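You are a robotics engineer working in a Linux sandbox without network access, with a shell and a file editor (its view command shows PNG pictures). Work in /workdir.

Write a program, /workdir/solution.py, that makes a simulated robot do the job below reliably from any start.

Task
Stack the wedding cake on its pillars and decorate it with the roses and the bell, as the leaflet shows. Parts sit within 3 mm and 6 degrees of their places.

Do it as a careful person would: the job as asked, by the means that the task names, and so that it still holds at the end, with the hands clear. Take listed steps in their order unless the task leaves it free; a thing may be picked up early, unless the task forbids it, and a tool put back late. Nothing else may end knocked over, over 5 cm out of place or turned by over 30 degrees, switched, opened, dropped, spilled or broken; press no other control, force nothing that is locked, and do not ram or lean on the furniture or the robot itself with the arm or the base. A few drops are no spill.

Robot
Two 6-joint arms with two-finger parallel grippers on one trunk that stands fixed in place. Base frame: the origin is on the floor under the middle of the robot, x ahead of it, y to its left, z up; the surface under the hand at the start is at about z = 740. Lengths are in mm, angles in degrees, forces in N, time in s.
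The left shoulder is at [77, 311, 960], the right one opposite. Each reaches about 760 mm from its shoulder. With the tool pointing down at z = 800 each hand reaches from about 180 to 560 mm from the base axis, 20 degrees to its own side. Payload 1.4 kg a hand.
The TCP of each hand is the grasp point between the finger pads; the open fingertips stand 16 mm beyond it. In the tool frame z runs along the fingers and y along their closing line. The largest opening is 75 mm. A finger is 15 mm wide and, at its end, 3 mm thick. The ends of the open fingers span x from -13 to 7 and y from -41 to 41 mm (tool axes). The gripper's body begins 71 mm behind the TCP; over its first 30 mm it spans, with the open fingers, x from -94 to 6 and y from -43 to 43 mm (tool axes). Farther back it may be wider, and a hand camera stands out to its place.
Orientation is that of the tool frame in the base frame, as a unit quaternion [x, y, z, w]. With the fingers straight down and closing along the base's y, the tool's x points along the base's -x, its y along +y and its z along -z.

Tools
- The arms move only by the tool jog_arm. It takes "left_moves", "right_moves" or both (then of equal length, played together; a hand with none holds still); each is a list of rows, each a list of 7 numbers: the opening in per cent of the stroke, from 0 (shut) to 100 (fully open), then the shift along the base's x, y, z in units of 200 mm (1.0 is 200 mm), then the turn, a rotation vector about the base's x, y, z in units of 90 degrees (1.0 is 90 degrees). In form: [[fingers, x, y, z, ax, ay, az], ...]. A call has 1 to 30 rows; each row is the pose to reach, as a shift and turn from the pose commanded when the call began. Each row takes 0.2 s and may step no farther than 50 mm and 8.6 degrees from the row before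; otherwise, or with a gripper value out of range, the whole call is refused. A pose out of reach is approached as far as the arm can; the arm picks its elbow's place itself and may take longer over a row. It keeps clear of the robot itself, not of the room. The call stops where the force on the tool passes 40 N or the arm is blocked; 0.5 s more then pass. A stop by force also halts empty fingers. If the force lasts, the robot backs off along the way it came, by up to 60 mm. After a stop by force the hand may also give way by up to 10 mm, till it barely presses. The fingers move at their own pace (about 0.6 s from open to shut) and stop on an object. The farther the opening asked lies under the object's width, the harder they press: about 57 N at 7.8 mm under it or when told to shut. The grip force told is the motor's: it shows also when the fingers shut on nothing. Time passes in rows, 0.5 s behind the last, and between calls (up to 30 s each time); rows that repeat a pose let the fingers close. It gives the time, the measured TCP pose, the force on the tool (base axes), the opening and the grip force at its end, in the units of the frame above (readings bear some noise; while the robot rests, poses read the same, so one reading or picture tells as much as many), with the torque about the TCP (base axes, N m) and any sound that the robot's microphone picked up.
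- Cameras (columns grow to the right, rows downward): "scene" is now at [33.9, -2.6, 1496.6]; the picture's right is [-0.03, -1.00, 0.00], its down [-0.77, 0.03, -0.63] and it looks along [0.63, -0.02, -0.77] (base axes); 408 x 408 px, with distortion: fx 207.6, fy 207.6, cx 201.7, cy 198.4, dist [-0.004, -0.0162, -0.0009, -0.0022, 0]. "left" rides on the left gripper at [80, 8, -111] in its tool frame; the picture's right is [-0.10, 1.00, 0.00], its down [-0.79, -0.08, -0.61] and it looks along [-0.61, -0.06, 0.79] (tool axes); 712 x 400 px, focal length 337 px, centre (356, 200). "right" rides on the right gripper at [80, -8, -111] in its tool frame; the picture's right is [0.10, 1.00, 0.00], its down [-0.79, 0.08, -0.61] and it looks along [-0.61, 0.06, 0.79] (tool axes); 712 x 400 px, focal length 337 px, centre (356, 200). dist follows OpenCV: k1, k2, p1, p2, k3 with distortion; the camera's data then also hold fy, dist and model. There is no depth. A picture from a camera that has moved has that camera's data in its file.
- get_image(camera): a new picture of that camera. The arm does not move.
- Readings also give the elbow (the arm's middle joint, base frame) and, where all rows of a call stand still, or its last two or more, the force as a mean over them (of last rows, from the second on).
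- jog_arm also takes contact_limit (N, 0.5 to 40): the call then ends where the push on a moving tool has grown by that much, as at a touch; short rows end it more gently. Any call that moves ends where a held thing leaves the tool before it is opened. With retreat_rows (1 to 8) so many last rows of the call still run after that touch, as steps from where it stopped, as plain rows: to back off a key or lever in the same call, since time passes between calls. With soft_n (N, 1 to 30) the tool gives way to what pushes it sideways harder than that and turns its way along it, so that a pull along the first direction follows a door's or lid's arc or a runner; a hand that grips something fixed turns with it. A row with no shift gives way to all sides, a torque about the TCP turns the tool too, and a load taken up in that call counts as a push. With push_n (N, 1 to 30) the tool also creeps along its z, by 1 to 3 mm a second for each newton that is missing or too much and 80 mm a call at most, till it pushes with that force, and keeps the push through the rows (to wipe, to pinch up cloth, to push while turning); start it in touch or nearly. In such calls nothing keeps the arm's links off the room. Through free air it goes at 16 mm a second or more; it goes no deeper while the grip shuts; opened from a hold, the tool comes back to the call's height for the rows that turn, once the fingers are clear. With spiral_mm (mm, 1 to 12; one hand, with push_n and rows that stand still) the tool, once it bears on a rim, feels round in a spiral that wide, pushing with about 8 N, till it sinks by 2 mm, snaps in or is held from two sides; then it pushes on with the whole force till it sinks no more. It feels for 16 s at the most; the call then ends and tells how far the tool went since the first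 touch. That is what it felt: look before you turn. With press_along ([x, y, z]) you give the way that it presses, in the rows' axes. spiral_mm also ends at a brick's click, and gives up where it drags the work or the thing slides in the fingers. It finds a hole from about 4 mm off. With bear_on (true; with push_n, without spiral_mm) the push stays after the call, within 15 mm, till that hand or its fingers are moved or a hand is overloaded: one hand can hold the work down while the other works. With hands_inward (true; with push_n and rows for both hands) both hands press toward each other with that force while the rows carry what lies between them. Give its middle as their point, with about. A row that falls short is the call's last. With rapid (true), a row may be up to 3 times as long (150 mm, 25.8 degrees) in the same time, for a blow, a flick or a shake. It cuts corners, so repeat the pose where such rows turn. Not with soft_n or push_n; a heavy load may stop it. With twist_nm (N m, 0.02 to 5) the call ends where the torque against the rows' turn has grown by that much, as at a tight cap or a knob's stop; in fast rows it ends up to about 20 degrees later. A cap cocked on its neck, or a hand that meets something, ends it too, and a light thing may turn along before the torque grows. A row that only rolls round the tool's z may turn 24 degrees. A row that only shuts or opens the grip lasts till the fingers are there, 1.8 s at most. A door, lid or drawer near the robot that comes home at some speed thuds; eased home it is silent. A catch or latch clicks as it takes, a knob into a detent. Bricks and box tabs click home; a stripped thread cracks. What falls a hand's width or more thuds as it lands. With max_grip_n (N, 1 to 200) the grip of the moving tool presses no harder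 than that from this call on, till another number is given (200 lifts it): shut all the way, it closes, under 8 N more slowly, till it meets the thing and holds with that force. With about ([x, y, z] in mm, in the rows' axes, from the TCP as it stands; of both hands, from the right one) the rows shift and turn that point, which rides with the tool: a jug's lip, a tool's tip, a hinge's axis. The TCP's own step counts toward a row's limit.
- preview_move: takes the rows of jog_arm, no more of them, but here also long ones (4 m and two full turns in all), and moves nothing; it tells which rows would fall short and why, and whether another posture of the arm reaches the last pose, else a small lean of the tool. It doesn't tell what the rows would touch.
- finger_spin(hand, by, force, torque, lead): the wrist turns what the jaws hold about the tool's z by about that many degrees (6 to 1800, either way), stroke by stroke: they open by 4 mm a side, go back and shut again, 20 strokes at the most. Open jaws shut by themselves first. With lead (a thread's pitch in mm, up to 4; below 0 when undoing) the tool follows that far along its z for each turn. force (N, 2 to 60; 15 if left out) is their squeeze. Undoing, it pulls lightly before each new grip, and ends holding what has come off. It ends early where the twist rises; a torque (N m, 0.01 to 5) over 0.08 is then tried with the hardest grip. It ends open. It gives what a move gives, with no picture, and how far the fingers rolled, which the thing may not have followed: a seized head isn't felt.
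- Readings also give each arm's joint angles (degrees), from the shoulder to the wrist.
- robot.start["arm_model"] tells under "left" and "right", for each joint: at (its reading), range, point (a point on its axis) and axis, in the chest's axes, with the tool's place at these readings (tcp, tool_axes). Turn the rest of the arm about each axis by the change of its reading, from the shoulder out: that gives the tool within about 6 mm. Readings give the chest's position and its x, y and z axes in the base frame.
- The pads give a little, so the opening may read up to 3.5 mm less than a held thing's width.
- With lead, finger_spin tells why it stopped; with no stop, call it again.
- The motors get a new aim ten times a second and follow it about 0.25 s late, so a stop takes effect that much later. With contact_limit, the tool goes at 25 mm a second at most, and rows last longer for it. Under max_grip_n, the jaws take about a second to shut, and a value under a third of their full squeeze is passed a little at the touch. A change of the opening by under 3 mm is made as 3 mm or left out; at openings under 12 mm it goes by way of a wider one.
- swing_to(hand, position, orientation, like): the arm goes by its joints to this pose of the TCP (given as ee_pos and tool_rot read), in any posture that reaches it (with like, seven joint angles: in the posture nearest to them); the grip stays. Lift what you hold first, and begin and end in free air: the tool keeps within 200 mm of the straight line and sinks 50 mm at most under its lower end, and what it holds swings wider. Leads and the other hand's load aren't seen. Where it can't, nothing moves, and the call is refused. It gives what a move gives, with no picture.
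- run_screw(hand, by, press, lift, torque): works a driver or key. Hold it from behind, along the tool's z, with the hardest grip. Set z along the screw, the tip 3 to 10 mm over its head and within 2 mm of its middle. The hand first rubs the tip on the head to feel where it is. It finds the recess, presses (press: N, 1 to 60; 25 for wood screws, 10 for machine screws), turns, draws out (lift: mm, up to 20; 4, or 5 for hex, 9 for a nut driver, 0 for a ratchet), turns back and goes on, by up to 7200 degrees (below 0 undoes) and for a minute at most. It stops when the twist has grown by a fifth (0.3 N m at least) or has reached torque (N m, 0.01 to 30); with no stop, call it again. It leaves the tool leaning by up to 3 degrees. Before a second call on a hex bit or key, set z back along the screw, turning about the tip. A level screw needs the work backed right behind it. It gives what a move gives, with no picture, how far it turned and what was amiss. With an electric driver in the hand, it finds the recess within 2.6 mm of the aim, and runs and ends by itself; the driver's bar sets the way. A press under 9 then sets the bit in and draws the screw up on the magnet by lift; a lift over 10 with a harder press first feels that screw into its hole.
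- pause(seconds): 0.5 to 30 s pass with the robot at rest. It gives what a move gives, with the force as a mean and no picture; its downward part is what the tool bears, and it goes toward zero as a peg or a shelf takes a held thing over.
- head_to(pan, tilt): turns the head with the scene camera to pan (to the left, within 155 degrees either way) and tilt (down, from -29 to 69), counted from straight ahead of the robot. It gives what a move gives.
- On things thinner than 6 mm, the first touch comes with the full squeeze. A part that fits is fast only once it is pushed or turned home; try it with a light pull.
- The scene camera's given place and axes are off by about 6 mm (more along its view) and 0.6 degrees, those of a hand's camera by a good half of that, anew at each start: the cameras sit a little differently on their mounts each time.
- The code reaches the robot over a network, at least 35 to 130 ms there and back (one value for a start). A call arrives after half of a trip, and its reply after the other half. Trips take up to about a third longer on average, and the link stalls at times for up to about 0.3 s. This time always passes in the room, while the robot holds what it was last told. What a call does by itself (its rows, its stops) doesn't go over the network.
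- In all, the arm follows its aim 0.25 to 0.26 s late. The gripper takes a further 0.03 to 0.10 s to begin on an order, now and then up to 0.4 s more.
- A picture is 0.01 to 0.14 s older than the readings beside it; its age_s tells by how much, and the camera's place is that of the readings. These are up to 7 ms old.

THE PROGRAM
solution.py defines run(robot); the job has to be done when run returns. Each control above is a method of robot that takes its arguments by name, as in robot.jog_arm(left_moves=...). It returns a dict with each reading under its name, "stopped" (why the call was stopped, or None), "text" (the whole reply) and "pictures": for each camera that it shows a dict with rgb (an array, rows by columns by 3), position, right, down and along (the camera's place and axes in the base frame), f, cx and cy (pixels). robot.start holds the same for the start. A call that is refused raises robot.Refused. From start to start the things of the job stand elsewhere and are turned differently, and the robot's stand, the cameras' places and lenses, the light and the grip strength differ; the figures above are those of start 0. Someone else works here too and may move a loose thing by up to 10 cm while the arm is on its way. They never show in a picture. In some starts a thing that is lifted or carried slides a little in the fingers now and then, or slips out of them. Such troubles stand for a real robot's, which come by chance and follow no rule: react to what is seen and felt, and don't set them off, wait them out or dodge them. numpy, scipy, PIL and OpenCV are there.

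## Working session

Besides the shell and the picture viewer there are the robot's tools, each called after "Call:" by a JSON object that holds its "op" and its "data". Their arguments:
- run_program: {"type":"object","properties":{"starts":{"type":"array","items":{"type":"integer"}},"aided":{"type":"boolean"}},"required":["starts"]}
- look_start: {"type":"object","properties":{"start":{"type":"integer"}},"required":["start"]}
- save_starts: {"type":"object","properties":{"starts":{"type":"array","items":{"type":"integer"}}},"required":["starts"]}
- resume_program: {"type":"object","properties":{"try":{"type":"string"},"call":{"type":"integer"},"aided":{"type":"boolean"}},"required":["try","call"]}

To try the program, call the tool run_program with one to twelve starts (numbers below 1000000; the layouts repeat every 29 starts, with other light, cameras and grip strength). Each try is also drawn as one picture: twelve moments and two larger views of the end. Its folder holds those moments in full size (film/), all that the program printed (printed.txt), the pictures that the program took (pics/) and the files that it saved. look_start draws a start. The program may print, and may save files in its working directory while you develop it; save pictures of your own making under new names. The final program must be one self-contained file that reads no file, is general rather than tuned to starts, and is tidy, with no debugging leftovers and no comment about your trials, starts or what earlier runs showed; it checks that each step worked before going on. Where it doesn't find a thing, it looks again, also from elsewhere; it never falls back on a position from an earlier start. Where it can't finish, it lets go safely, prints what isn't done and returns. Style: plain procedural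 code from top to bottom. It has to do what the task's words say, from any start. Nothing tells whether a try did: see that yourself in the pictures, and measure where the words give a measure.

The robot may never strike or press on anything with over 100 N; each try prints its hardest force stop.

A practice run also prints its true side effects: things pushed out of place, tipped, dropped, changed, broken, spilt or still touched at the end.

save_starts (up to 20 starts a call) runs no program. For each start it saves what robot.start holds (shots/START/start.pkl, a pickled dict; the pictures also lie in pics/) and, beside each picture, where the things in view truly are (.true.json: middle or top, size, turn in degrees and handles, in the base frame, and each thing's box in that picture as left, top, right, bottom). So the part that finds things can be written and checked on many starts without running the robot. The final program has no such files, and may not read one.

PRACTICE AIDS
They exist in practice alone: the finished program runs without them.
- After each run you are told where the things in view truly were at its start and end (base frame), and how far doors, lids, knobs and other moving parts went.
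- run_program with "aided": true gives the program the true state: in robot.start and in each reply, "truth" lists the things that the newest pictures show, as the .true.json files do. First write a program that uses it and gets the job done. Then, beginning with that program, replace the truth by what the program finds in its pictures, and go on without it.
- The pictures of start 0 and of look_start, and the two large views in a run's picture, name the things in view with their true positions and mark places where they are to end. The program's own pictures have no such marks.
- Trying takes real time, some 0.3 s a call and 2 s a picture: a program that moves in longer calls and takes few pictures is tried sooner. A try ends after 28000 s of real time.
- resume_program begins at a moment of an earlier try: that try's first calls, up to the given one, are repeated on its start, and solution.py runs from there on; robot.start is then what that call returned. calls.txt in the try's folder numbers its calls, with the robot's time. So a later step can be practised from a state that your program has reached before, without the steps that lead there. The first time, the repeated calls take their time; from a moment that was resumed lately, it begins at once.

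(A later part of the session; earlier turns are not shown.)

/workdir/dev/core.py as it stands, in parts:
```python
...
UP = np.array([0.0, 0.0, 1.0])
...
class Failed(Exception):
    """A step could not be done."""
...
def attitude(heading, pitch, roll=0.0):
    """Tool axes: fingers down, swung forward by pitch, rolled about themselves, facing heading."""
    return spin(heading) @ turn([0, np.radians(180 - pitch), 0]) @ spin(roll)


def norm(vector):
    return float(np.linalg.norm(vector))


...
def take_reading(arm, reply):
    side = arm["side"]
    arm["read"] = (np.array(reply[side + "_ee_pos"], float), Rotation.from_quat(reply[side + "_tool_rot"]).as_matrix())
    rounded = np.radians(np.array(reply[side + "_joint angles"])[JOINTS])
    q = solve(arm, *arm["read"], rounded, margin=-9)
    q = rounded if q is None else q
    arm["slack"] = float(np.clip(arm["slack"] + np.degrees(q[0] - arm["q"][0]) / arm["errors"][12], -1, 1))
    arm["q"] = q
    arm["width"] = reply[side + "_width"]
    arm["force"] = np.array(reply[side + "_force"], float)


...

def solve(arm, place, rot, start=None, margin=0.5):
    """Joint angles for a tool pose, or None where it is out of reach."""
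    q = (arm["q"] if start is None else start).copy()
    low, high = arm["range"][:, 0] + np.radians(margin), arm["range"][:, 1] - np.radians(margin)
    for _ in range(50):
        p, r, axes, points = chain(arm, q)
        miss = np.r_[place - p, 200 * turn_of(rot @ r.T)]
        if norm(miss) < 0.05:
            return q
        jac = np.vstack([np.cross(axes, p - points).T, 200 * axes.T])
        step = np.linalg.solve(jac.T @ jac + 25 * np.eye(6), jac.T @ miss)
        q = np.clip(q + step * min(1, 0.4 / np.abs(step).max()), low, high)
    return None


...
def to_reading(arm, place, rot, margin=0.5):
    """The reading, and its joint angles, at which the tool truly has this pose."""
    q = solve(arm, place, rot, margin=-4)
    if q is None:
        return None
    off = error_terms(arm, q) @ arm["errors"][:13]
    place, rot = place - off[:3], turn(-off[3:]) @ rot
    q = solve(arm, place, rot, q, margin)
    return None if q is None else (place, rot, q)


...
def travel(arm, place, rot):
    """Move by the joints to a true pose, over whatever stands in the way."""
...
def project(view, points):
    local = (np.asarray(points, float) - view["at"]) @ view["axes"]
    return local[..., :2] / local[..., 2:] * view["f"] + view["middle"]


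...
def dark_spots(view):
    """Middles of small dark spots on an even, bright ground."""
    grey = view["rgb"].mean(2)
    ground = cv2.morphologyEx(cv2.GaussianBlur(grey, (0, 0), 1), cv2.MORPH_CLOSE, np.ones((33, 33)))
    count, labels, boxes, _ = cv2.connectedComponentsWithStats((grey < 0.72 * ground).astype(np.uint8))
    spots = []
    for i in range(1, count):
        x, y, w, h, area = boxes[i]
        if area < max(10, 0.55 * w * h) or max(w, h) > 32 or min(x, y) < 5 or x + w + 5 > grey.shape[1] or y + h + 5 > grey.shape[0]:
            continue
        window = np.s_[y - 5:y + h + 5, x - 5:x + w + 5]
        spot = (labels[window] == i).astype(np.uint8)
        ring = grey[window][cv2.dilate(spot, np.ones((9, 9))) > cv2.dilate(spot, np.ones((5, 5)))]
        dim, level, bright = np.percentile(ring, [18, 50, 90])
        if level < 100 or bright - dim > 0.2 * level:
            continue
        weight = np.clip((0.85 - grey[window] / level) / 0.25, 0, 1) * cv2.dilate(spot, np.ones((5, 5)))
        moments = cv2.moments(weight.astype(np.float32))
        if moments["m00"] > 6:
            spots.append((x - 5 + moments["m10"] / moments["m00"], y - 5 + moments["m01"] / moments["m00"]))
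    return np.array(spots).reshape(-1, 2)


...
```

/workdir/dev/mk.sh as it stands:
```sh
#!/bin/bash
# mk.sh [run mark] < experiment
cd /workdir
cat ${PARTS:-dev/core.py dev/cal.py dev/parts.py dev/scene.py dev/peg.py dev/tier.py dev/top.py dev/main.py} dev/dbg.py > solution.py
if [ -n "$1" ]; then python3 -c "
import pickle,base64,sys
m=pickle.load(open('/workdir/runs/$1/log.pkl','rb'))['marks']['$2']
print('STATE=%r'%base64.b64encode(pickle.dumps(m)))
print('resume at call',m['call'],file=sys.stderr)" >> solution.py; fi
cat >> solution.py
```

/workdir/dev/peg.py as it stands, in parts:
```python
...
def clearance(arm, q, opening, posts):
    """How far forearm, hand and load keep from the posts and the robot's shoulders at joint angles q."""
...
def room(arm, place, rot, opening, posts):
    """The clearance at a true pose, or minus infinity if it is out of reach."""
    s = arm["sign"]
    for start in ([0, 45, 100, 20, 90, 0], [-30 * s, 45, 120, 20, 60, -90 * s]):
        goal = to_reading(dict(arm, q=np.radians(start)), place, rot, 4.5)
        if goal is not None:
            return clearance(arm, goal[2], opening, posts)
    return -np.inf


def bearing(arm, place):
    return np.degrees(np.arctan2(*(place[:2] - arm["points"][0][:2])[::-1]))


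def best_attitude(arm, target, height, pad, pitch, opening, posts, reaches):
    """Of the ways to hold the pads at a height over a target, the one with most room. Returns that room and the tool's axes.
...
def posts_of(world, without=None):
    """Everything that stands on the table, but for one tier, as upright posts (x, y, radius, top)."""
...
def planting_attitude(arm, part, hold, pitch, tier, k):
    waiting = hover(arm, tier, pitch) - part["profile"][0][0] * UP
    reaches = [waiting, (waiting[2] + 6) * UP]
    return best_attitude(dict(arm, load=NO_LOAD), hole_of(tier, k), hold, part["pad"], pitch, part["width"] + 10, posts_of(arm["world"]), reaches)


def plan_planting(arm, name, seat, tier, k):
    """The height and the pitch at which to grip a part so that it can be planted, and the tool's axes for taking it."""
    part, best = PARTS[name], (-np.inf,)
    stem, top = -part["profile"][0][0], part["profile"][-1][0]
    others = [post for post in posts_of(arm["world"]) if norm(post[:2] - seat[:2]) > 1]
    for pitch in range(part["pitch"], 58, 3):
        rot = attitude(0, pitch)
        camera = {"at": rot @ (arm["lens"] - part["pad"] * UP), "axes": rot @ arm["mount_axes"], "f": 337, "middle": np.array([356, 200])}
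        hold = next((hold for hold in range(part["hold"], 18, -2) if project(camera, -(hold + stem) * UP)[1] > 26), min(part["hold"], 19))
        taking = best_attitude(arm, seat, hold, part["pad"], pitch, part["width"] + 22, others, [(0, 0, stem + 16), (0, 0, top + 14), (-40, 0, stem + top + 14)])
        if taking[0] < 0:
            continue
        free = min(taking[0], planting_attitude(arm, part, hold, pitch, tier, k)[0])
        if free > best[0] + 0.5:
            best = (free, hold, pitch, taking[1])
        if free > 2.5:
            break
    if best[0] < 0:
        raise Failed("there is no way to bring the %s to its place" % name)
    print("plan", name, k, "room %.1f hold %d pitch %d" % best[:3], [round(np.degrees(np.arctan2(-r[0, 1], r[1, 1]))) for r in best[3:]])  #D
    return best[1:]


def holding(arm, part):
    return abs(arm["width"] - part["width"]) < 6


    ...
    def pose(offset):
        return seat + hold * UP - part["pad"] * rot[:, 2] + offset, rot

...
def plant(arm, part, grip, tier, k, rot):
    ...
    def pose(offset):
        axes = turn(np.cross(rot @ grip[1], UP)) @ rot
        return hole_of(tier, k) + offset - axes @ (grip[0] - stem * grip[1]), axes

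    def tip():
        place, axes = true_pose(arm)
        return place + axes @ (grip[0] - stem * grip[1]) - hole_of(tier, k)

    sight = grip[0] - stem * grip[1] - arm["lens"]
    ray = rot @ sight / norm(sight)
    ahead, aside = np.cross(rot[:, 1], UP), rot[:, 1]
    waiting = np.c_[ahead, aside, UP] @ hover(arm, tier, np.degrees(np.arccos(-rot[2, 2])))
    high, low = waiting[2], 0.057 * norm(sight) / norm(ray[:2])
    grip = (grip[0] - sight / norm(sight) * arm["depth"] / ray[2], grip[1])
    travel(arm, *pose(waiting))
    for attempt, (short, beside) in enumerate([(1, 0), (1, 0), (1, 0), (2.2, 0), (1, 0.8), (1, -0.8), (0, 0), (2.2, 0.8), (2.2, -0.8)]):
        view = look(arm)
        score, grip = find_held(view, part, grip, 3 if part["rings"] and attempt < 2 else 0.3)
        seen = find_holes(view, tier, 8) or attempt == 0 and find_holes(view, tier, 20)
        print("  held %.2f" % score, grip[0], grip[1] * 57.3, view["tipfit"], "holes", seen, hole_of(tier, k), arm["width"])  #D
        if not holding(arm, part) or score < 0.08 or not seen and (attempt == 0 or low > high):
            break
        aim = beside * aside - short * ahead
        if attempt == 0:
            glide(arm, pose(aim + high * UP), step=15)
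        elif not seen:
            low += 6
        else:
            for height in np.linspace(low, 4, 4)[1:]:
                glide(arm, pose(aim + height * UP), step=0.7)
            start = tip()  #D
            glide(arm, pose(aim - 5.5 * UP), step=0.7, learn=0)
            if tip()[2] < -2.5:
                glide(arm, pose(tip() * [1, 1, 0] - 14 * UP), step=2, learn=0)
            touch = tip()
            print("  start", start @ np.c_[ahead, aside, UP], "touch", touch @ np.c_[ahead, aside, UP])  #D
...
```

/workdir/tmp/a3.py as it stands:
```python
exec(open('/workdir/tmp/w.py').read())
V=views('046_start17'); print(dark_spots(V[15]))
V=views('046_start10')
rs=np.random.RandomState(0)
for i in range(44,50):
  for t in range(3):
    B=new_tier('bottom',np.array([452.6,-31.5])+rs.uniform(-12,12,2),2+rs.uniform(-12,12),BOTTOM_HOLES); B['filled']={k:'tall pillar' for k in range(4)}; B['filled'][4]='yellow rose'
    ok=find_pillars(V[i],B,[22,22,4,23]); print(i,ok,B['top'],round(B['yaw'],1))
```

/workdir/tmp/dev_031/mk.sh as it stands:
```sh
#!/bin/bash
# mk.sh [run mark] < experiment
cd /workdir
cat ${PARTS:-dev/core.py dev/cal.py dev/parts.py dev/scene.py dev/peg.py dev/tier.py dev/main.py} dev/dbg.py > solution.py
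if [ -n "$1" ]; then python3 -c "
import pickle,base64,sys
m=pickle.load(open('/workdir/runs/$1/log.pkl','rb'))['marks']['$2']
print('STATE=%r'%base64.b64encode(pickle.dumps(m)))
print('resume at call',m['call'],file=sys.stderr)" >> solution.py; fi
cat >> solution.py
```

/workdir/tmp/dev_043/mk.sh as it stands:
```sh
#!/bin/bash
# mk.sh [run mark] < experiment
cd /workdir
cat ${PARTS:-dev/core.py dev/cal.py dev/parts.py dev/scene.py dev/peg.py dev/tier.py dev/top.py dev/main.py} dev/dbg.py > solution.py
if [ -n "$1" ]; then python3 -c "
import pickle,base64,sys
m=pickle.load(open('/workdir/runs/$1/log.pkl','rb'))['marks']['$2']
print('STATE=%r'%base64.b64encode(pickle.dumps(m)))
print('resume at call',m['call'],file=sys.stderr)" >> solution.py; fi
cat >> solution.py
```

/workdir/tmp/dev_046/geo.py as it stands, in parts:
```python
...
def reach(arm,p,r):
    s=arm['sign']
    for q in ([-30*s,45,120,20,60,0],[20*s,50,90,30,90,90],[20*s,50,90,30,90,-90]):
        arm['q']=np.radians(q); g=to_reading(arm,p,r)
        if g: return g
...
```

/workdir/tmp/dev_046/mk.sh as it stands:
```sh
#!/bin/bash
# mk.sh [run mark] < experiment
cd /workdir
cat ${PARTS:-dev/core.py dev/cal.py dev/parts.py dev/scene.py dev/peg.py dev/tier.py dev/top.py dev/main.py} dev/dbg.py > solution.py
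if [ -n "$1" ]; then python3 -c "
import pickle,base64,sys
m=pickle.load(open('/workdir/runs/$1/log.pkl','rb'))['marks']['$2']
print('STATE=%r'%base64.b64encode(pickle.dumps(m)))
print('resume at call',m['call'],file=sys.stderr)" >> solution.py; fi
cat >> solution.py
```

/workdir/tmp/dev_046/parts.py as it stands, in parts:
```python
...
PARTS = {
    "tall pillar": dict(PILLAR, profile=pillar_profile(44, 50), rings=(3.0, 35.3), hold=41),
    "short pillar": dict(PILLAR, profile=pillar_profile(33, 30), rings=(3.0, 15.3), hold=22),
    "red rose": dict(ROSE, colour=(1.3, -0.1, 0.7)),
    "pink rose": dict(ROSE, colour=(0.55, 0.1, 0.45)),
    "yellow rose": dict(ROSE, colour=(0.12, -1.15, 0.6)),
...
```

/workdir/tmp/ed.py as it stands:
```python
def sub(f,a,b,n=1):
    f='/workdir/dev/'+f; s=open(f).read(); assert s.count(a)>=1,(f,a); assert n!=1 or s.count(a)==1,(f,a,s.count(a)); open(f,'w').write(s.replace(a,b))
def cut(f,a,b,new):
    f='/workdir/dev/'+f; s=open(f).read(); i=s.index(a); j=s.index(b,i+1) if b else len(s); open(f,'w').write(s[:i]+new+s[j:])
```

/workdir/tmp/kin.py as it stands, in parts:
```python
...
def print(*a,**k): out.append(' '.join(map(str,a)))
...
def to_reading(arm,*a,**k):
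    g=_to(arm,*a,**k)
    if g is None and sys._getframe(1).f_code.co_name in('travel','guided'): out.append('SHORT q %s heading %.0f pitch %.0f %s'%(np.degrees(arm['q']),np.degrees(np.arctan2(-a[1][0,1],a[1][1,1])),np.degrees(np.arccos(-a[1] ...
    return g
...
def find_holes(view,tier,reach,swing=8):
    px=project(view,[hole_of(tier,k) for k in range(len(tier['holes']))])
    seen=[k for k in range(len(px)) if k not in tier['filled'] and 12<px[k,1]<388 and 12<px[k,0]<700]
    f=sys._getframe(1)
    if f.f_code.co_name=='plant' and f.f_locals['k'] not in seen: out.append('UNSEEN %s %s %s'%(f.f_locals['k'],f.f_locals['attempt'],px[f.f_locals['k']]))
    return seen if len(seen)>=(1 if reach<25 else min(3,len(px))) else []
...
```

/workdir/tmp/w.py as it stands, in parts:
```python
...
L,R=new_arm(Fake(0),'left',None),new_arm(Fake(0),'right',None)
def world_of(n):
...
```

```bash
cd /workdir; python3 - <<'E'
exec(open('/workdir/tmp/ed.py').read())
sub('core.py','''    q = solve(arm, place, rot, margin=-4)
    if q is None:
        return None
''','''    starts = [arm["q"], np.radians([0, 45, 100, 20, 90, 0]), np.radians([-30 * arm["sign"], 45, 120, 20, 60, -90 * arm["sign"]])]
    q = next((q for q in (solve(arm, place, rot, start, -4) for start in starts) if q is not None), None)
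    if q is None:
        return None
''')
sub('core.py','def solve(arm, place, rot, start=None, margin=0.5):','def solve(arm, place, rot, q, margin):')
sub('core.py','''    """Joint angles for a tool pose, or None where it is out of reach."""
    q = (arm["q"] if start is None else start).copy()
''','''    """Joint angles near q for a tool pose, a margin (degrees) inside their ranges, or None where it is out of reach."""
''')
sub('core.py','rounded, margin=-9)','rounded, -9)')
cut('peg.py','''    s = arm["sign"]
    for start in''','def bearing','''    goal = to_reading(arm, place, rot, 4.5)
    return -np.inf if goal is None else clearance(arm, goal[2], opening, posts)


''')
sub('core.py','grey = view["rgb"].mean(2)\n','grey = np.pad(view["rgb"].mean(2), 5, mode="edge")\n')
sub('core.py','min(x, y) < 5 or x + w + 5 > grey.shape[1] or y + h + 5 > grey.shape[0]','min(x, y, grey.shape[1] - x - w, grey.shape[0] - y - h) < 6')
sub('core.py','spots.append((x - 5 + moments["m10"] / moments["m00"], y - 5 + moments["m01"] / moments["m00"]))','spots.append((x - 10 + moments["m10"] / moments["m00"], y - 10 + moments["m01"] / moments["m00"]))')
sub('peg.py','* UP)[1] > 26)','* UP)[1] > 31)')
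sub('peg.py','0.057 * norm','0.054 * norm')
sub('peg.py','''    travel(arm, *pose(waiting))
''','''    travel(arm, *pose(waiting))
    seen = False
''')
sub('peg.py','        seen = find_holes(view, tier, 8) or attempt == 0','        seen_before, seen = seen, find_holes(view, tier, 8) or attempt == 0')
sub('peg.py','not seen and (attempt == 0 or low > high):','not (seen or seen_before):')
sub('peg.py','''        elif not seen:
            low += 6
''','')
s=open('tmp/kin.py').read().replace('12<px[k,1]<388','9<px[k,1]<391'); open('tmp/kin.py','w').write(s)
E
python3 tmp/a3.py | head -5
(python3 tmp/kin.py $(for n in 0 2 4 6 8 10 12 14 16 18; do echo $n:0 $n:1; done) > tmp/k0.txt 2>&1 &) ; (python3 tmp/kin.py $(for n in 1 3 5 7 9 11 13 15 17 19; do echo $n:0 $n:1; done) > tmp/k1.txt 2>&1 &) ; sleep 560; cat tmp/k0.txt tmp/k1.txt
```

```text
[[197.35   7.22]
 [342.85  25.11]
 [479.32 213.27]
 [540.41 250.53]
 [349.88 251.54]
0:0 7.8/30 7.6/27 8.0/24 8.0/21 3.8/15 2.5/27 3.2/6 3.6/6 3.1/12 4.3/6 3.3/30 3.1/24 3.1/24 3.2/18 8.0/33 | 13.1 ['plant', 'decorate'] 63 2947
     cradle ((6.0), array([-90.,  58.]), (2.0), (10.0))
0:1 7.8/30 7.6/27 8.0/24 8.0/21 3.4/15 2.2/33 3.6/12 3.3/6 2.8/6 4.0/6 5.4/30 5.3/27 5.3/24 4.9/21 8.0/33 | 13.0 ['plant', 'decorate'] 66 2977
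     cradle ((5.5), array([-90.,  54.]), (35.30395503701105), (10.0))
2:0 4.4/36 6.0/33 6.8/30 7.8/30 3.8/9 3.0/6 3.7/6 3.3/6 3.9/6 4.2/6 5.0/30 4.8/27 4.8/24 4.6/21 8.0/33 | 13.2 ['plant', 'decorate'] 63 2976
     cradle ((4.5), array([-86.,  50.]), (-30.0), (10.0))
2:1 4.5/36 6.2/33 6.8/30 7.8/30 2.9/9 2.6/6 2.9/6 2.5/6 3.3/6 3.3/6 5.9/30 5.8/27 5.7/24 5.3/21 8.0/33 | 12.0 ['plant', 'decorate'] 63 2948
     cradle ((5.0), array([-90.,  50.]), (30.18122714423484), (10.0))
4:0 7.7/42 8.0/33 8.0/27 8.0/21 3.5/24 2.1/18 4.0/6 3.4/6 4.0/6 4.4/6 6.7/42 6.4/39 6.1/36 6.0/33 8.0/33 | 15.9 ['plant', 'decorate'] 86 3072
     cradle ((7.5), array([-78.,  82.]), (-24.0), (10.0))
4:1 7.8/42 8.0/33 8.0/30 8.0/21 3.8/21 2.6/27 4.3/6 3.6/6 2.4/6 4.5/6 7.2/42 6.8/39 6.6/36 6.2/30 8.0/33 | 13.5 ['plant', 'decorate'] 82 3029
     cradle ((5.5), array([-90.,  54.]), (44.58257596130488), (10.0))
6:0 0.9/57 2.5/39 7.8/33 8.0/27 2.9/12 2.5/6 3.0/6 2.5/6 3.4/6 3.4/6 5.9/39 5.2/30 5.0/24 4.6/21 8.0/33 | 12.5 ['plant', 'decorate'] 79 2934
     cradle ((4.122541421911706), array([-86.,  50.]), (57.0), (9.622541421911706))
1:0 7.5/27 7.6/27 7.8/27 7.8/27 3.2/18 2.4/33 3.7/6 3.3/6 2.5/6 3.8/6 5.9/33 5.8/30 5.6/27 5.5/24 8.0/33 | 12.9 ['plant', 'decorate'] 70 2944
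     cradle ((8.0), array([-90.,  74.]), (22.0), (10.0))
1:1 7.6/27 7.6/27 8.0/24 8.0/24 2.4/42 2.3/9 2.6/6 2.6/6 2.9/6 2.9/6 5.9/33 5.8/30 5.6/27 5.5/24 8.0/33 | 12.5 ['plant', 'decorate'] 78 2971
     cradle ((7.0), array([-82.,  74.]), (-12.765975372465917), (10.0))
3:0 8.0/27 8.0/24 8.0/21 8.0/15 3.9/9 3.2/6 3.6/15 3.7/6 3.4/15 4.1/6 6.2/33 6.0/30 5.8/27 5.6/24 8.0/33 | 13.1 ['plant', 'decorate'] 63 2929
     cradle ((8.0), array([-90.,  74.]), (0.0), (10.0))
3:1 8.0/27 8.0/24 8.0/21 8.0/12 4.3/9 2.8/30 4.1/12 3.7/6 2.6/6 4.5/6 5.9/33 5.7/30 5.6/27 5.6/24 8.0/33 | 13.1 ['plant', 'decorate'] 64 2943
     cradle ((7.5), array([-90.,  70.]), (0.36759974475094026), (10.0))
5:0 4.3/45 5.6/39 4.1/33 8.0/30 4.3/6 2.6/6 4.3/6 3.9/6 3.1/6 4.3/6 6.2/33 6.0/27 5.9/24 5.7/21 8.0/33 | 12.8 ['plant', 'decorate'] 65 2982
     cradle ((1.902308250547506), array([-90.,  42.]), (2.0), (7.902308250547506))
5:1 1.2/48 5.8/42 5.6/36 8.0/33 4.4/6 2.7/6 4.4/6 3.9/6 2.9/6 4.3/6 4.3/33 3.9/27 3.9/24 3.9/18 8.0/33 | 13.5 ['plant', 'decorate'] 68 2923
     cradle ((4.5), array([-94.,  42.]), (44.861496173363435), (10.0))
7:0 8.0/27 8.0/24 8.0/21 8.0/18 3.9/12 3.4/6 4.3/6 3.8/6 2.5/6 4.3/6 6.1/33 5.9/30 5.8/27 5.8/24 8.0/33 | 13.3 ['plant', 'decorate'] 66 2981
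     cradle ((7.5), array([-86.,  74.]), (16.0), (10.0))
7:1 8.0/27 8.0/21 8.0/21 8.0/18 3.9/12 3.0/6 4.0/6 3.7/6 2.9/12 4.2/6 6.4/33 6.1/27 6.2/27 6.0/24 8.0/33 | 13.3 ['plant', 'decorate'] 65 2995
     cradle ((5.5), array([-86.,  58.]), (47.90980806358064), (10.0))
```

```bash
cd /workdir; sleep 575; tail -n +15 tmp/k0.txt; tail -n +17 tmp/k1.txt
```

```text
6:1 0.7/54 5.7/45 7.8/36 8.0/30 3.5/12 2.5/6 3.7/6 3.3/6 3.2/6 3.9/6 5.8/39 5.1/30 5.0/24 4.6/18 8.0/33 | 13.2 ['plant', 'decorate'] 81 2988
     cradle ((4.5), array([-90.,  46.]), (35.002731317817606), (10.0))
8:0 7.8/33 7.8/27 7.6/27 8.0/18 2.5/12 2.5/45 2.8/6 2.6/6 2.7/6 2.9/6 5.6/39 5.1/33 5.1/33 4.8/27 8.0/33 | 12.1 ['plant', 'decorate'] 89 2885
     cradle ((7.5), array([-82.,  78.]), (27.0), (10.0))
8:1 7.8/33 7.9/27 7.6/27 8.0/18 4.0/12 2.2/6 4.2/6 3.8/6 3.8/6 4.5/6 6.6/39 6.2/33 6.2/33 5.9/27 8.0/33 | 13.2 ['plant', 'decorate'] 75 2988
     cradle ((7.5), array([-82.,  78.]), (11.270144716703818), (10.0))
10:0 8.0/33 8.0/27 8.0/27 8.0/18 3.8/21 2.8/30 3.9/15 3.7/6 2.7/6 4.5/6 6.7/39 6.5/36 6.3/33 6.0/27 8.0/33 | 13.7 ['plant', 'decorate'] 74 2958
     cradle ((9.0), array([-86.,  86.]), (15.0), (10.0))
10:1 8.0/33 8.0/27 8.0/24 8.0/18 3.8/21 2.4/12 4.4/6 3.9/6 3.9/6 4.6/6 6.4/36 6.1/33 6.1/33 5.9/27 8.0/33 | 13.6 ['plant', 'decorate'] 68 3016
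     cradle ((8.5), array([-86.,  82.]), (-2.665791800367657), (10.0))
12:0 7.6/33 7.6/27 7.8/24 8.0/24 2.4/51 2.2/51 2.6/48 2.7/48 2.3/48 2.6/48 6.1/36 5.8/33 5.8/33 5.5/27 8.0/33 | 16.8 ['plant', 'decorate'] 102 2947
     cradle ((7.5), array([-86.,  74.]), (-7.0), (10.0))
12:1 7.6/30 7.6/27 7.8/24 8.0/24 3.5/9 2.3/6 3.8/6 3.6/6 3.4/6 3.7/6 6.5/36 6.2/33 6.1/30 6.0/27 8.0/33 | 12.7 ['plant', 'decorate'] 64 2938
     cradle ((6.0), array([-74.,  74.]), (-32.44695283651566), (10.0))
14:0 7.4/33 7.6/30 7.6/27 8.0/18 3.2/18 2.6/39 3.3/18 3.4/6 3.8/6 4.0/6 6.2/39 6.0/36 5.7/33 5.4/27 8.0/33 | 12.9 ['plant', 'decorate'] 73 2946
     cradle ((9.0), array([-86.,  86.]), (-4.0), (10.0))
9:0 8.0/27 8.0/21 8.0/18 8.0/12 3.9/12 2.8/6 3.9/9 3.5/6 3.4/6 4.2/6 6.2/30 6.1/27 6.1/27 5.6/21 8.0/33 | 13.5 ['plant', 'decorate'] 60 3006
     cradle ((7.0), array([-90.,  66.]), (-15.0), (10.0))
9:1 8.0/27 8.0/21 8.0/21 8.0/12 3.9/9 2.9/6 3.9/6 3.5/6 4.0/6 4.3/6 6.1/33 5.7/27 5.8/27 5.6/24 8.0/33 | 13.3 ['plant', 'decorate'] 63 2954
     cradle ((5.6529149075633995), array([-78.,  70.]), (-31.71757374481428), (9.6529149075634))
11:0 7.5/36 7.6/33 7.4/30 8.0/21 3.8/18 2.7/30 4.1/9 3.6/6 2.5/6 4.4/6 6.0/42 5.6/39 5.5/36 5.1/30 8.0/33 | 13.4 ['plant', 'decorate'] 86 3248
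     cradle ((10.0), array([-94.,  86.]), (11.0), (10.0))
11:1 7.4/39 7.6/33 7.4/30 8.0/21 3.9/18 2.8/30 4.3/6 3.7/6 2.6/6 4.5/6 6.4/42 6.1/39 6.3/39 5.9/33 8.0/33 | 13.5 ['plant', 'decorate'] 81 3084
     cradle ((0.0), array([-98.,  58.]), (41.93592405115763), (3.0))
13:0 7.4/36 7.7/30 7.4/30 8.0/21 3.8/21 2.5/30 4.3/6 3.8/6 3.8/6 4.5/6 6.3/42 6.0/36 6.0/36 5.7/30 8.0/36 | 13.6 ['plant', 'decorate'] 79 3142
     cradle ((9.0), array([-82.,  90.]), (1.0), (10.0))
13:1 7.4/39 7.5/33 7.4/30 8.0/21 3.8/21 2.7/30 4.4/6 3.8/6 2.6/6 4.4/6 6.4/42 6.3/39 6.3/39 5.9/33 8.0/36 | 13.8 ['plant', 'decorate'] 79 3208
     cradle ((9.5), array([-86.,  90.]), (-1.8778910712577428), (10.0))
15:0 7.8/33 8.0/27 7.9/27 8.0/21 4.1/12 2.8/6 4.4/6 4.0/6 2.8/6 4.4/6 6.8/39 6.3/33 6.3/33 6.1/27 8.0/33 | 13.4 ['plant', 'decorate'] 61 3069
     cradle ((7.0), array([-94.,  62.]), (-1.0), (10.0))
15:1 7.8/33 7.9/27 8.0/24 8.0/21 3.6/12 3.2/6 3.9/6 3.5/6 2.5/6 3.9/6 6.2/36 6.0/33 6.0/33 5.8/27 8.0/33 | 13.0 ['plant', 'decorate'] 61 2984
     cradle ((7.0), array([-94.,  62.]), (25.988281042311854), (10.0))
```

```bash
cd /workdir; sleep 330; tail -n +31 tmp/k0.txt; tail -n +33 tmp/k1.txt; pgrep -f kin.py
```

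```text
14:1 7.4/33 7.6/27 8.0/24 8.0/15 3.6/18 2.5/30 3.7/15 3.7/6 2.9/6 4.3/6 5.9/36 5.7/33 5.7/33 5.4/27 8.0/33 | 13.3 ['plant', 'decorate'] 69 2945
     cradle ((9.0), array([-90.,  82.]), (12.694819007405528), (10.0))
16:0 7.4/36 7.4/30 7.6/30 8.0/24 3.8/15 2.7/33 4.1/6 3.8/6 3.7/6 4.3/6 6.6/39 6.4/36 6.4/36 6.0/30 8.0/33 | 13.4 ['plant', 'decorate'] 76 3090
     cradle ((9.0), array([-86.,  86.]), (8.0), (10.0))
16:1 7.4/36 6.9/30 7.6/30 7.8/27 3.5/15 2.9/6 3.8/6 3.5/6 2.8/9 3.9/6 6.5/39 6.3/36 6.3/36 5.9/30 8.0/33 | 13.0 ['plant', 'decorate'] 75 3096
     cradle ((9.5), array([-86.,  90.]), (-13.265698900468003), (10.0))
18:0 3.2/51 7.4/42 7.4/36 8.0/30 4.2/9 2.6/6 4.2/6 3.8/6 3.5/6 4.4/6 6.3/36 5.8/30 5.7/27 5.8/24 8.0/33 | 13.2 ['plant', 'decorate'] 66 2995
     cradle ((6.0), array([-78.,  70.]), (-34.0), (10.0))
17:0 5.3/36 4.1/33 5.7/33 7.6/33 3.0/24 2.7/45 3.5/6 3.0/6 3.9/6 3.9/6 6.4/42 6.2/39 5.9/36 5.7/33 8.0/33 | 14.9 ['plant', 'decorate'] 79 2985
     cradle ((7.0), array([-86.,  70.]), (-12.0), (10.0))
17:1 5.6/36 7.6/36 7.2/30 7.2/30 3.2/24 2.4/30 3.9/6 3.5/6 3.4/6 4.1/6 6.9/42 6.6/39 6.4/36 6.1/33 8.0/33 | 14.8 ['plant', 'decorate'] 83 3038
     cradle ((7.0), array([-94.,  62.]), (36.46861285813276), (10.0))
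19:0 8.0/27 8.0/21 8.0/21 8.0/18 3.7/9 3.3/6 3.5/6 3.2/6 2.5/6 3.9/6 6.4/33 6.1/27 6.1/27 6.0/24 8.0/33 | 13.1 ['plant', 'decorate'] 56 2969
     cradle ((6.0), array([-94.,  54.]), (0.0), (10.0))
19:1 7.9/27 8.0/24 8.0/21 8.0/18 3.5/9 3.1/6 3.6/6 3.2/6 3.8/6 4.0/6 5.8/33 5.6/30 5.5/27 5.4/24 8.0/33 | 12.6 ['plant', 'decorate'] 60 2925
     cradle ((6.0), array([-90.,  58.]), (36.917212289557966), (10.0))
7579
```

```bash
cd /workdir; python3 - <<'E'
exec(open('/workdir/tmp/ed.py').read())
cut('peg.py','''    for pitch in range(part["pitch"], 58, 3):''','def holding','''    for pitch in range(part["pitch"], 64, 3):
        if best[0] >= 2.5 - pitch / 30:
            break
        rot = attitude(0, pitch)
        camera = {"at": rot @ (arm["lens"] - part["pad"] * UP), "axes": rot @ arm["mount_axes"], "f": 337, "middle": np.array([356, 200])}
        hold = next((hold for hold in range(part["hold"], 18, -2) if project(camera, -(hold + stem) * UP)[1] > 31), min(part["hold"], 19))
        free, rot = best_attitude(arm, seat, hold, part["pad"], pitch, part["width"] + 22, others, [(0, 0, stem + 16), (0, 0, top + 14), (-40, 0, stem + top + 14)])
        if free > -2.5:
            free = min(free, planting_attitude(arm, part, hold, pitch, tier, k)[0], 2.5)
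        if free > -2.5 and free - pitch / 30 > best[0]:
            best = (free - pitch / 30, hold, pitch, rot)
    if len(best) == 1:
        raise Failed("there is no way to bring the %s to its place" % name)
    print("plan", name, k, "room %.1f hold %d pitch %d" % (best[0] + best[2] / 30, *best[1:3]), [round(np.degrees(np.arctan2(-r[0, 1], r[1, 1]))) for r in best[3:]])  #D
    return best[1:]


''')
E
cat > tmp/t9.py <<'E'
exec(open('/workdir/tmp/w.py').read())
np.set_printoptions(suppress=True,precision=1,linewidth=200)
part=PARTS['tall pillar']; stem,top=44,50
for n in (6,18,5):
  for d in (0,12,24):
    W=world_of(n); W['stock']['left']=[(a,b+[d,0,0]) for a,b in W['stock']['left']]; W['racks']['left']=[(p[0]+d,*p[1:]) for p in W['racks']['left']]
    B=W['tiers']['bottom']; seat=max([s for o,s in W['stock']['left'] if o=='tall pillar'],key=lambda s:norm(s-L['points'][0]))
    others = [post for post in posts_of(W) if norm(post[:2] - seat[:2]) > 1]
    row=[]
    for pitch in range(39,70,3):
        rot = attitude(0, pitch)
        camera = {"at": rot @ (L["lens"] - part["pad"] * UP), "axes": rot @ L["mount_axes"], "f": 337, "middle": np.array([356, 200])}
        hold = next((hold for hold in range(part["hold"], 18, -2) if project(camera, -(hold + stem) * UP)[1] > 31), min(part["hold"], 19))
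        f,r=best_attitude(L, seat, hold, 0, pitch, 40.5, others, [(0, 0, stem + 16), (0, 0, top + 14), (-40, 0, stem + top + 14)])
        row.append('%d/%d/r%d: %.1f %.1f'%(pitch,hold,project(camera, -(hold + stem) * UP)[1],f,planting_attitude(L,part,hold,pitch,B,1)[0] if d==0 else 0))
    print(n,d,seat,round(norm(seat[:2]-L['points'][0][:2])),' | '.join(row))
E
python3 tmp/t9.py
```

```text
6 0 [690. 127. 790.] 653 39/31/r32: -inf 8.0 | 42/27/r34: -inf 8.0 | 45/25/r33: -inf 7.4 | 48/23/r32: 0.1 5.9 | 51/21/r33: 0.1 4.3 | 54/19/r34: 0.6 2.2 | 57/19/r30: 1.4 1.1 | 60/19/r27: 0.4 -0.2 | 63/19/r23: -1.8 -2.7 | 66/19/r21: -5.7 -7.9 | 69/19/r18: -8.3 -13.0
6 12 [702. 127. 790.] 665 39/31/r32: -inf 0.0 | 42/27/r34: -inf 0.0 | 45/25/r33: -inf 0.0 | 48/23/r32: -inf 0.0 | 51/21/r33: -0.6 0.0 | 54/19/r34: 0.8 0.0 | 57/19/r30: 1.5 0.0 | 60/19/r27: 0.4 0.0 | 63/19/r23: -1.8 0.0 | 66/19/r21: -5.4 0.0 | 69/19/r18: -8.5 0.0
6 24 [714. 127. 790.] 676 39/31/r32: -inf 0.0 | 42/27/r34: -inf 0.0 | 45/25/r33: -inf 0.0 | 48/23/r32: -inf 0.0 | 51/21/r33: -inf 0.0 | 54/19/r34: -3.0 0.0 | 57/19/r30: 1.5 0.0 | 60/19/r27: 0.4 0.0 | 63/19/r23: -1.8 0.0 | 66/19/r21: -5.3 0.0 | 69/19/r18: -8.8 0.0
18 0 [685. 121. 790.] 650 39/31/r32: -inf 8.0 | 42/27/r34: -inf 8.0 | 45/25/r33: -inf 7.4 | 48/23/r32: 2.0 5.9 | 51/21/r33: 3.2 4.3 | 54/19/r34: 2.6 2.2 | 57/19/r30: 1.5 1.1 | 60/19/r27: 0.4 -0.0 | 63/19/r23: -1.7 -2.7 | 66/19/r21: -5.8 -7.9 | 69/19/r18: -9.0 -12.4
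18 12 [697. 121. 790.] 662 39/31/r32: -inf 0.0 | 42/27/r34: -inf 0.0 | 45/25/r33: -inf 0.0 | 48/23/r32: -inf 0.0 | 51/21/r33: 0.2 0.0 | 54/19/r34: 2.6 0.0 | 57/19/r30: 1.5 0.0 | 60/19/r27: 0.4 0.0 | 63/19/r23: -1.7 0.0 | 66/19/r21: -5.8 0.0 | 69/19/r18: -9.0 0.0
18 24 [709. 121. 790.] 673 39/31/r32: -inf 0.0 | 42/27/r34: -inf 0.0 | 45/25/r33: -inf 0.0 | 48/23/r32: -inf 0.0 | 51/21/r33: -inf 0.0 | 54/19/r34: -1.5 0.0 | 57/19/r30: 1.5 0.0 | 60/19/r27: 0.4 0.0 | 63/19/r23: -1.7 0.0 | 66/19/r21: -5.8 0.0 | 69/19/r18: -9.0 0.0
5 0 [664.  95. 790.] 638 39/31/r32: -inf 8.0 | 42/27/r34: -inf 8.0 | 45/25/r33: 4.3 7.4 | 48/23/r32: 3.2 5.9 | 51/21/r33: 0.4 4.5 | 54/19/r34: 1.0 2.4 | 57/19/r30: 1.7 1.3 | 60/19/r27: 0.6 0.0 | 63/19/r23: -1.6 -2.5 | 66/19/r21: -5.6 -7.4 | 69/19/r18: -8.1 -11.3
5 12 [676.  95. 790.] 649 39/31/r32: -inf 0.0 | 42/27/r34: -inf 0.0 | 45/25/r33: -inf 0.0 | 48/23/r32: 3.2 0.0 | 51/21/r33: 0.6 0.0 | 54/19/r34: 1.2 0.0 | 57/19/r30: 1.7 0.0 | 60/19/r27: 0.6 0.0 | 63/19/r23: -1.6 0.0 | 66/19/r21: -5.6 0.0 | 69/19/r18: -7.9 0.0
5 24 [688.  95. 790.] 661 39/31/r32: -inf 0.0 | 42/27/r34: -inf 0.0 | 45/25/r33: -inf 0.0 | 48/23/r32: -inf 0.0 | 51/21/r33: 0.8 0.0 | 54/19/r34: 1.4 0.0 | 57/19/r30: 1.7 0.0 | 60/19/r27: 0.6 0.0 | 63/19/r23: -1.6 0.0 | 66/19/r21: -5.6 0.0 | 69/19/r18: -7.9 0.0
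```

```bash
cd /workdir; dev/mk.sh < /dev/null; python3 -m pyflakes solution.py 2>&1 | head
```

```text
python3.13: No module named pyflakes
```

Call:
{"op": "run_program", "data": {"starts": [35,39]}}

```text
start 35: the program ran to its end; ended at 75 s after 39 calls; force stops 0; side effects: none; picture: runs/047_start35/film.png
truly, at the start (base frame, mm): bottom tier middle [387.0, -44.0, 778.0], turned -98.0 degrees; middle tier middle [428.0, 225.0, 773.0], turned -65.0 degrees; top tier middle [348.0, -274.0, 768.0], turned -73.0 degrees; bell topper middle [469.0, -437.0, 778.0], turned -96.0 degrees; tall pillar middle [620.0, 266.0, 793.0], turned -63.0 degrees; short pillar middle [572.0, 242.0, 788.0], turned -63.0 degrees; tall pillar middle [643.0, 220.0, 793.0], turned -63.0 degrees; short pillar middle [595.0, 195.0, 788.0], turned -63.0 degrees; tall pillar middle [666.0, 173.0, 793.0], turned -63.0 degrees; short pillar middle [618.0, 149.0, 788.0], turned -63.0 degrees; tall pillar middle [690.0, 127.0, 793.0], turned -63.0 degrees; short pillar middle [641.0, 102.0, 788.0], turned -63.0 degrees; rose pick middle [542.0, -325.0, 770.0], turned -96.0 degrees; rose pick middle [475.0, -378.0, 770.0], turned -96.0 degrees; rose pick middle [489.0, -258.0, 770.0], turned -96.0 degrees; rose pick middle [535.0, -384.0, 770.0], turned -96.0 degrees
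truly, at the end (base frame, mm): bottom tier middle [387.0, -44.0, 778.0], turned -98.0 degrees; middle tier middle [428.0, 225.0, 773.0], turned -65.0 degrees; top tier middle [348.0, -274.0, 768.0], turned -73.0 degrees; bell topper middle [469.0, -437.0, 778.0], turned -96.0 degrees; tall pillar middle [620.0, 266.0, 793.0], turned -63.0 degrees; short pillar middle [572.0, 242.0, 788.0], turned -63.0 degrees; tall pillar middle [643.0, 220.0, 793.0], turned -63.0 degrees; short pillar middle [595.0, 195.0, 788.0], turned -63.0 degrees; tall pillar middle [666.0, 173.0, 793.0], turned -63.0 degrees; short pillar middle [618.0, 149.0, 788.0], turned -63.0 degrees; tall pillar middle [690.0, 127.0, 793.0], turned -63.0 degrees; short pillar middle [641.0, 102.0, 788.0], turned -63.0 degrees; rose pick middle [542.0, -325.0, 770.0], turned -96.0 degrees; rose pick middle [475.0, -378.0, 770.0], turned -96.0 degrees; rose pick middle [489.0, -258.0, 770.0], turned -96.0 degrees; rose pick middle [535.0, -384.0, 770.0], turned -96.0 degrees
Stopped, as there is no way to bring the tall pillar to its place. Not done: tall pillars, roses, middle tier, short pillars, top tier, bell.

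start 39: the program ran to its end; ended at 956 s after 473 calls; force stops 0; side effects: none; picture: runs/047_start39/film.png
truly, at the start (base frame, mm): bottom tier middle [463.0, -36.0, 778.0], turned -88.0 degrees; middle tier middle [338.0, 216.0, 773.0], turned -103.0 degrees; top tier middle [387.0, -247.0, 768.0], turned -92.0 degrees; bell topper middle [538.0, -451.0, 778.0], turned -78.0 degrees; tall pillar middle [534.0, 310.0, 793.0], turned -60.0 degrees; short pillar middle [488.0, 283.0, 788.0], turned -60.0 degrees; tall pillar middle [560.0, 265.0, 793.0], turned -60.0 degrees; short pillar middle [514.0, 238.0, 788.0], turned -60.0 degrees; tall pillar middle [586.0, 220.0, 793.0], turned -60.0 degrees; short pillar middle [540.0, 193.0, 788.0], turned -60.0 degrees; tall pillar middle [613.0, 176.0, 793.0], turned -60.0 degrees; short pillar middle [566.0, 148.0, 788.0], turned -60.0 degrees; rose pick middle [573.0, -322.0, 770.0], turned -78.0 degrees; rose pick middle [526.0, -393.0, 770.0], turned -78.0 degrees; rose pick middle [502.0, -275.0, 770.0], turned -78.0 degrees; rose pick middle [585.0, -381.0, 770.0], turned -78.0 degrees
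truly, at the end (base frame, mm): bottom tier middle [464.0, -36.0, 778.0], turned -88.0 degrees; middle tier middle [464.0, -36.0, 888.0], turned -89.0 degrees; top tier middle [464.0, -37.0, 967.0], turned -89.0 degrees; bell topper middle [464.0, -37.0, 1003.0], turned -26.0 degrees; tall pillar middle [430.0, -4.0, 820.0], turned -101.0 degrees; short pillar middle [443.0, -16.0, 919.0], turned -103.0 degrees; tall pillar middle [432.0, -69.0, 820.0], turned -120.0 degrees; short pillar middle [443.0, -58.0, 919.0], turned -96.0 degrees; short pillar middle [485.0, -14.0, 919.0], turned -86.0 degrees; tall pillar middle [497.0, -67.0, 820.0], turned -87.0 degrees; short pillar middle [485.0, -57.0, 919.0], turned -82.0 degrees; rose pick middle [447.0, 43.0, 817.0], turned -77.0 degrees; rose pick middle [412.0, -97.0, 817.0], turned -30.0 degrees; rose pick middle [388.0, -61.0, 817.0], turned -66.0 degrees; rose pick middle [386.0, -16.0, 817.0], turned -28.0 degrees; rose pick middle [408.0, 22.0, 817.0], turned 22.0 degrees
```

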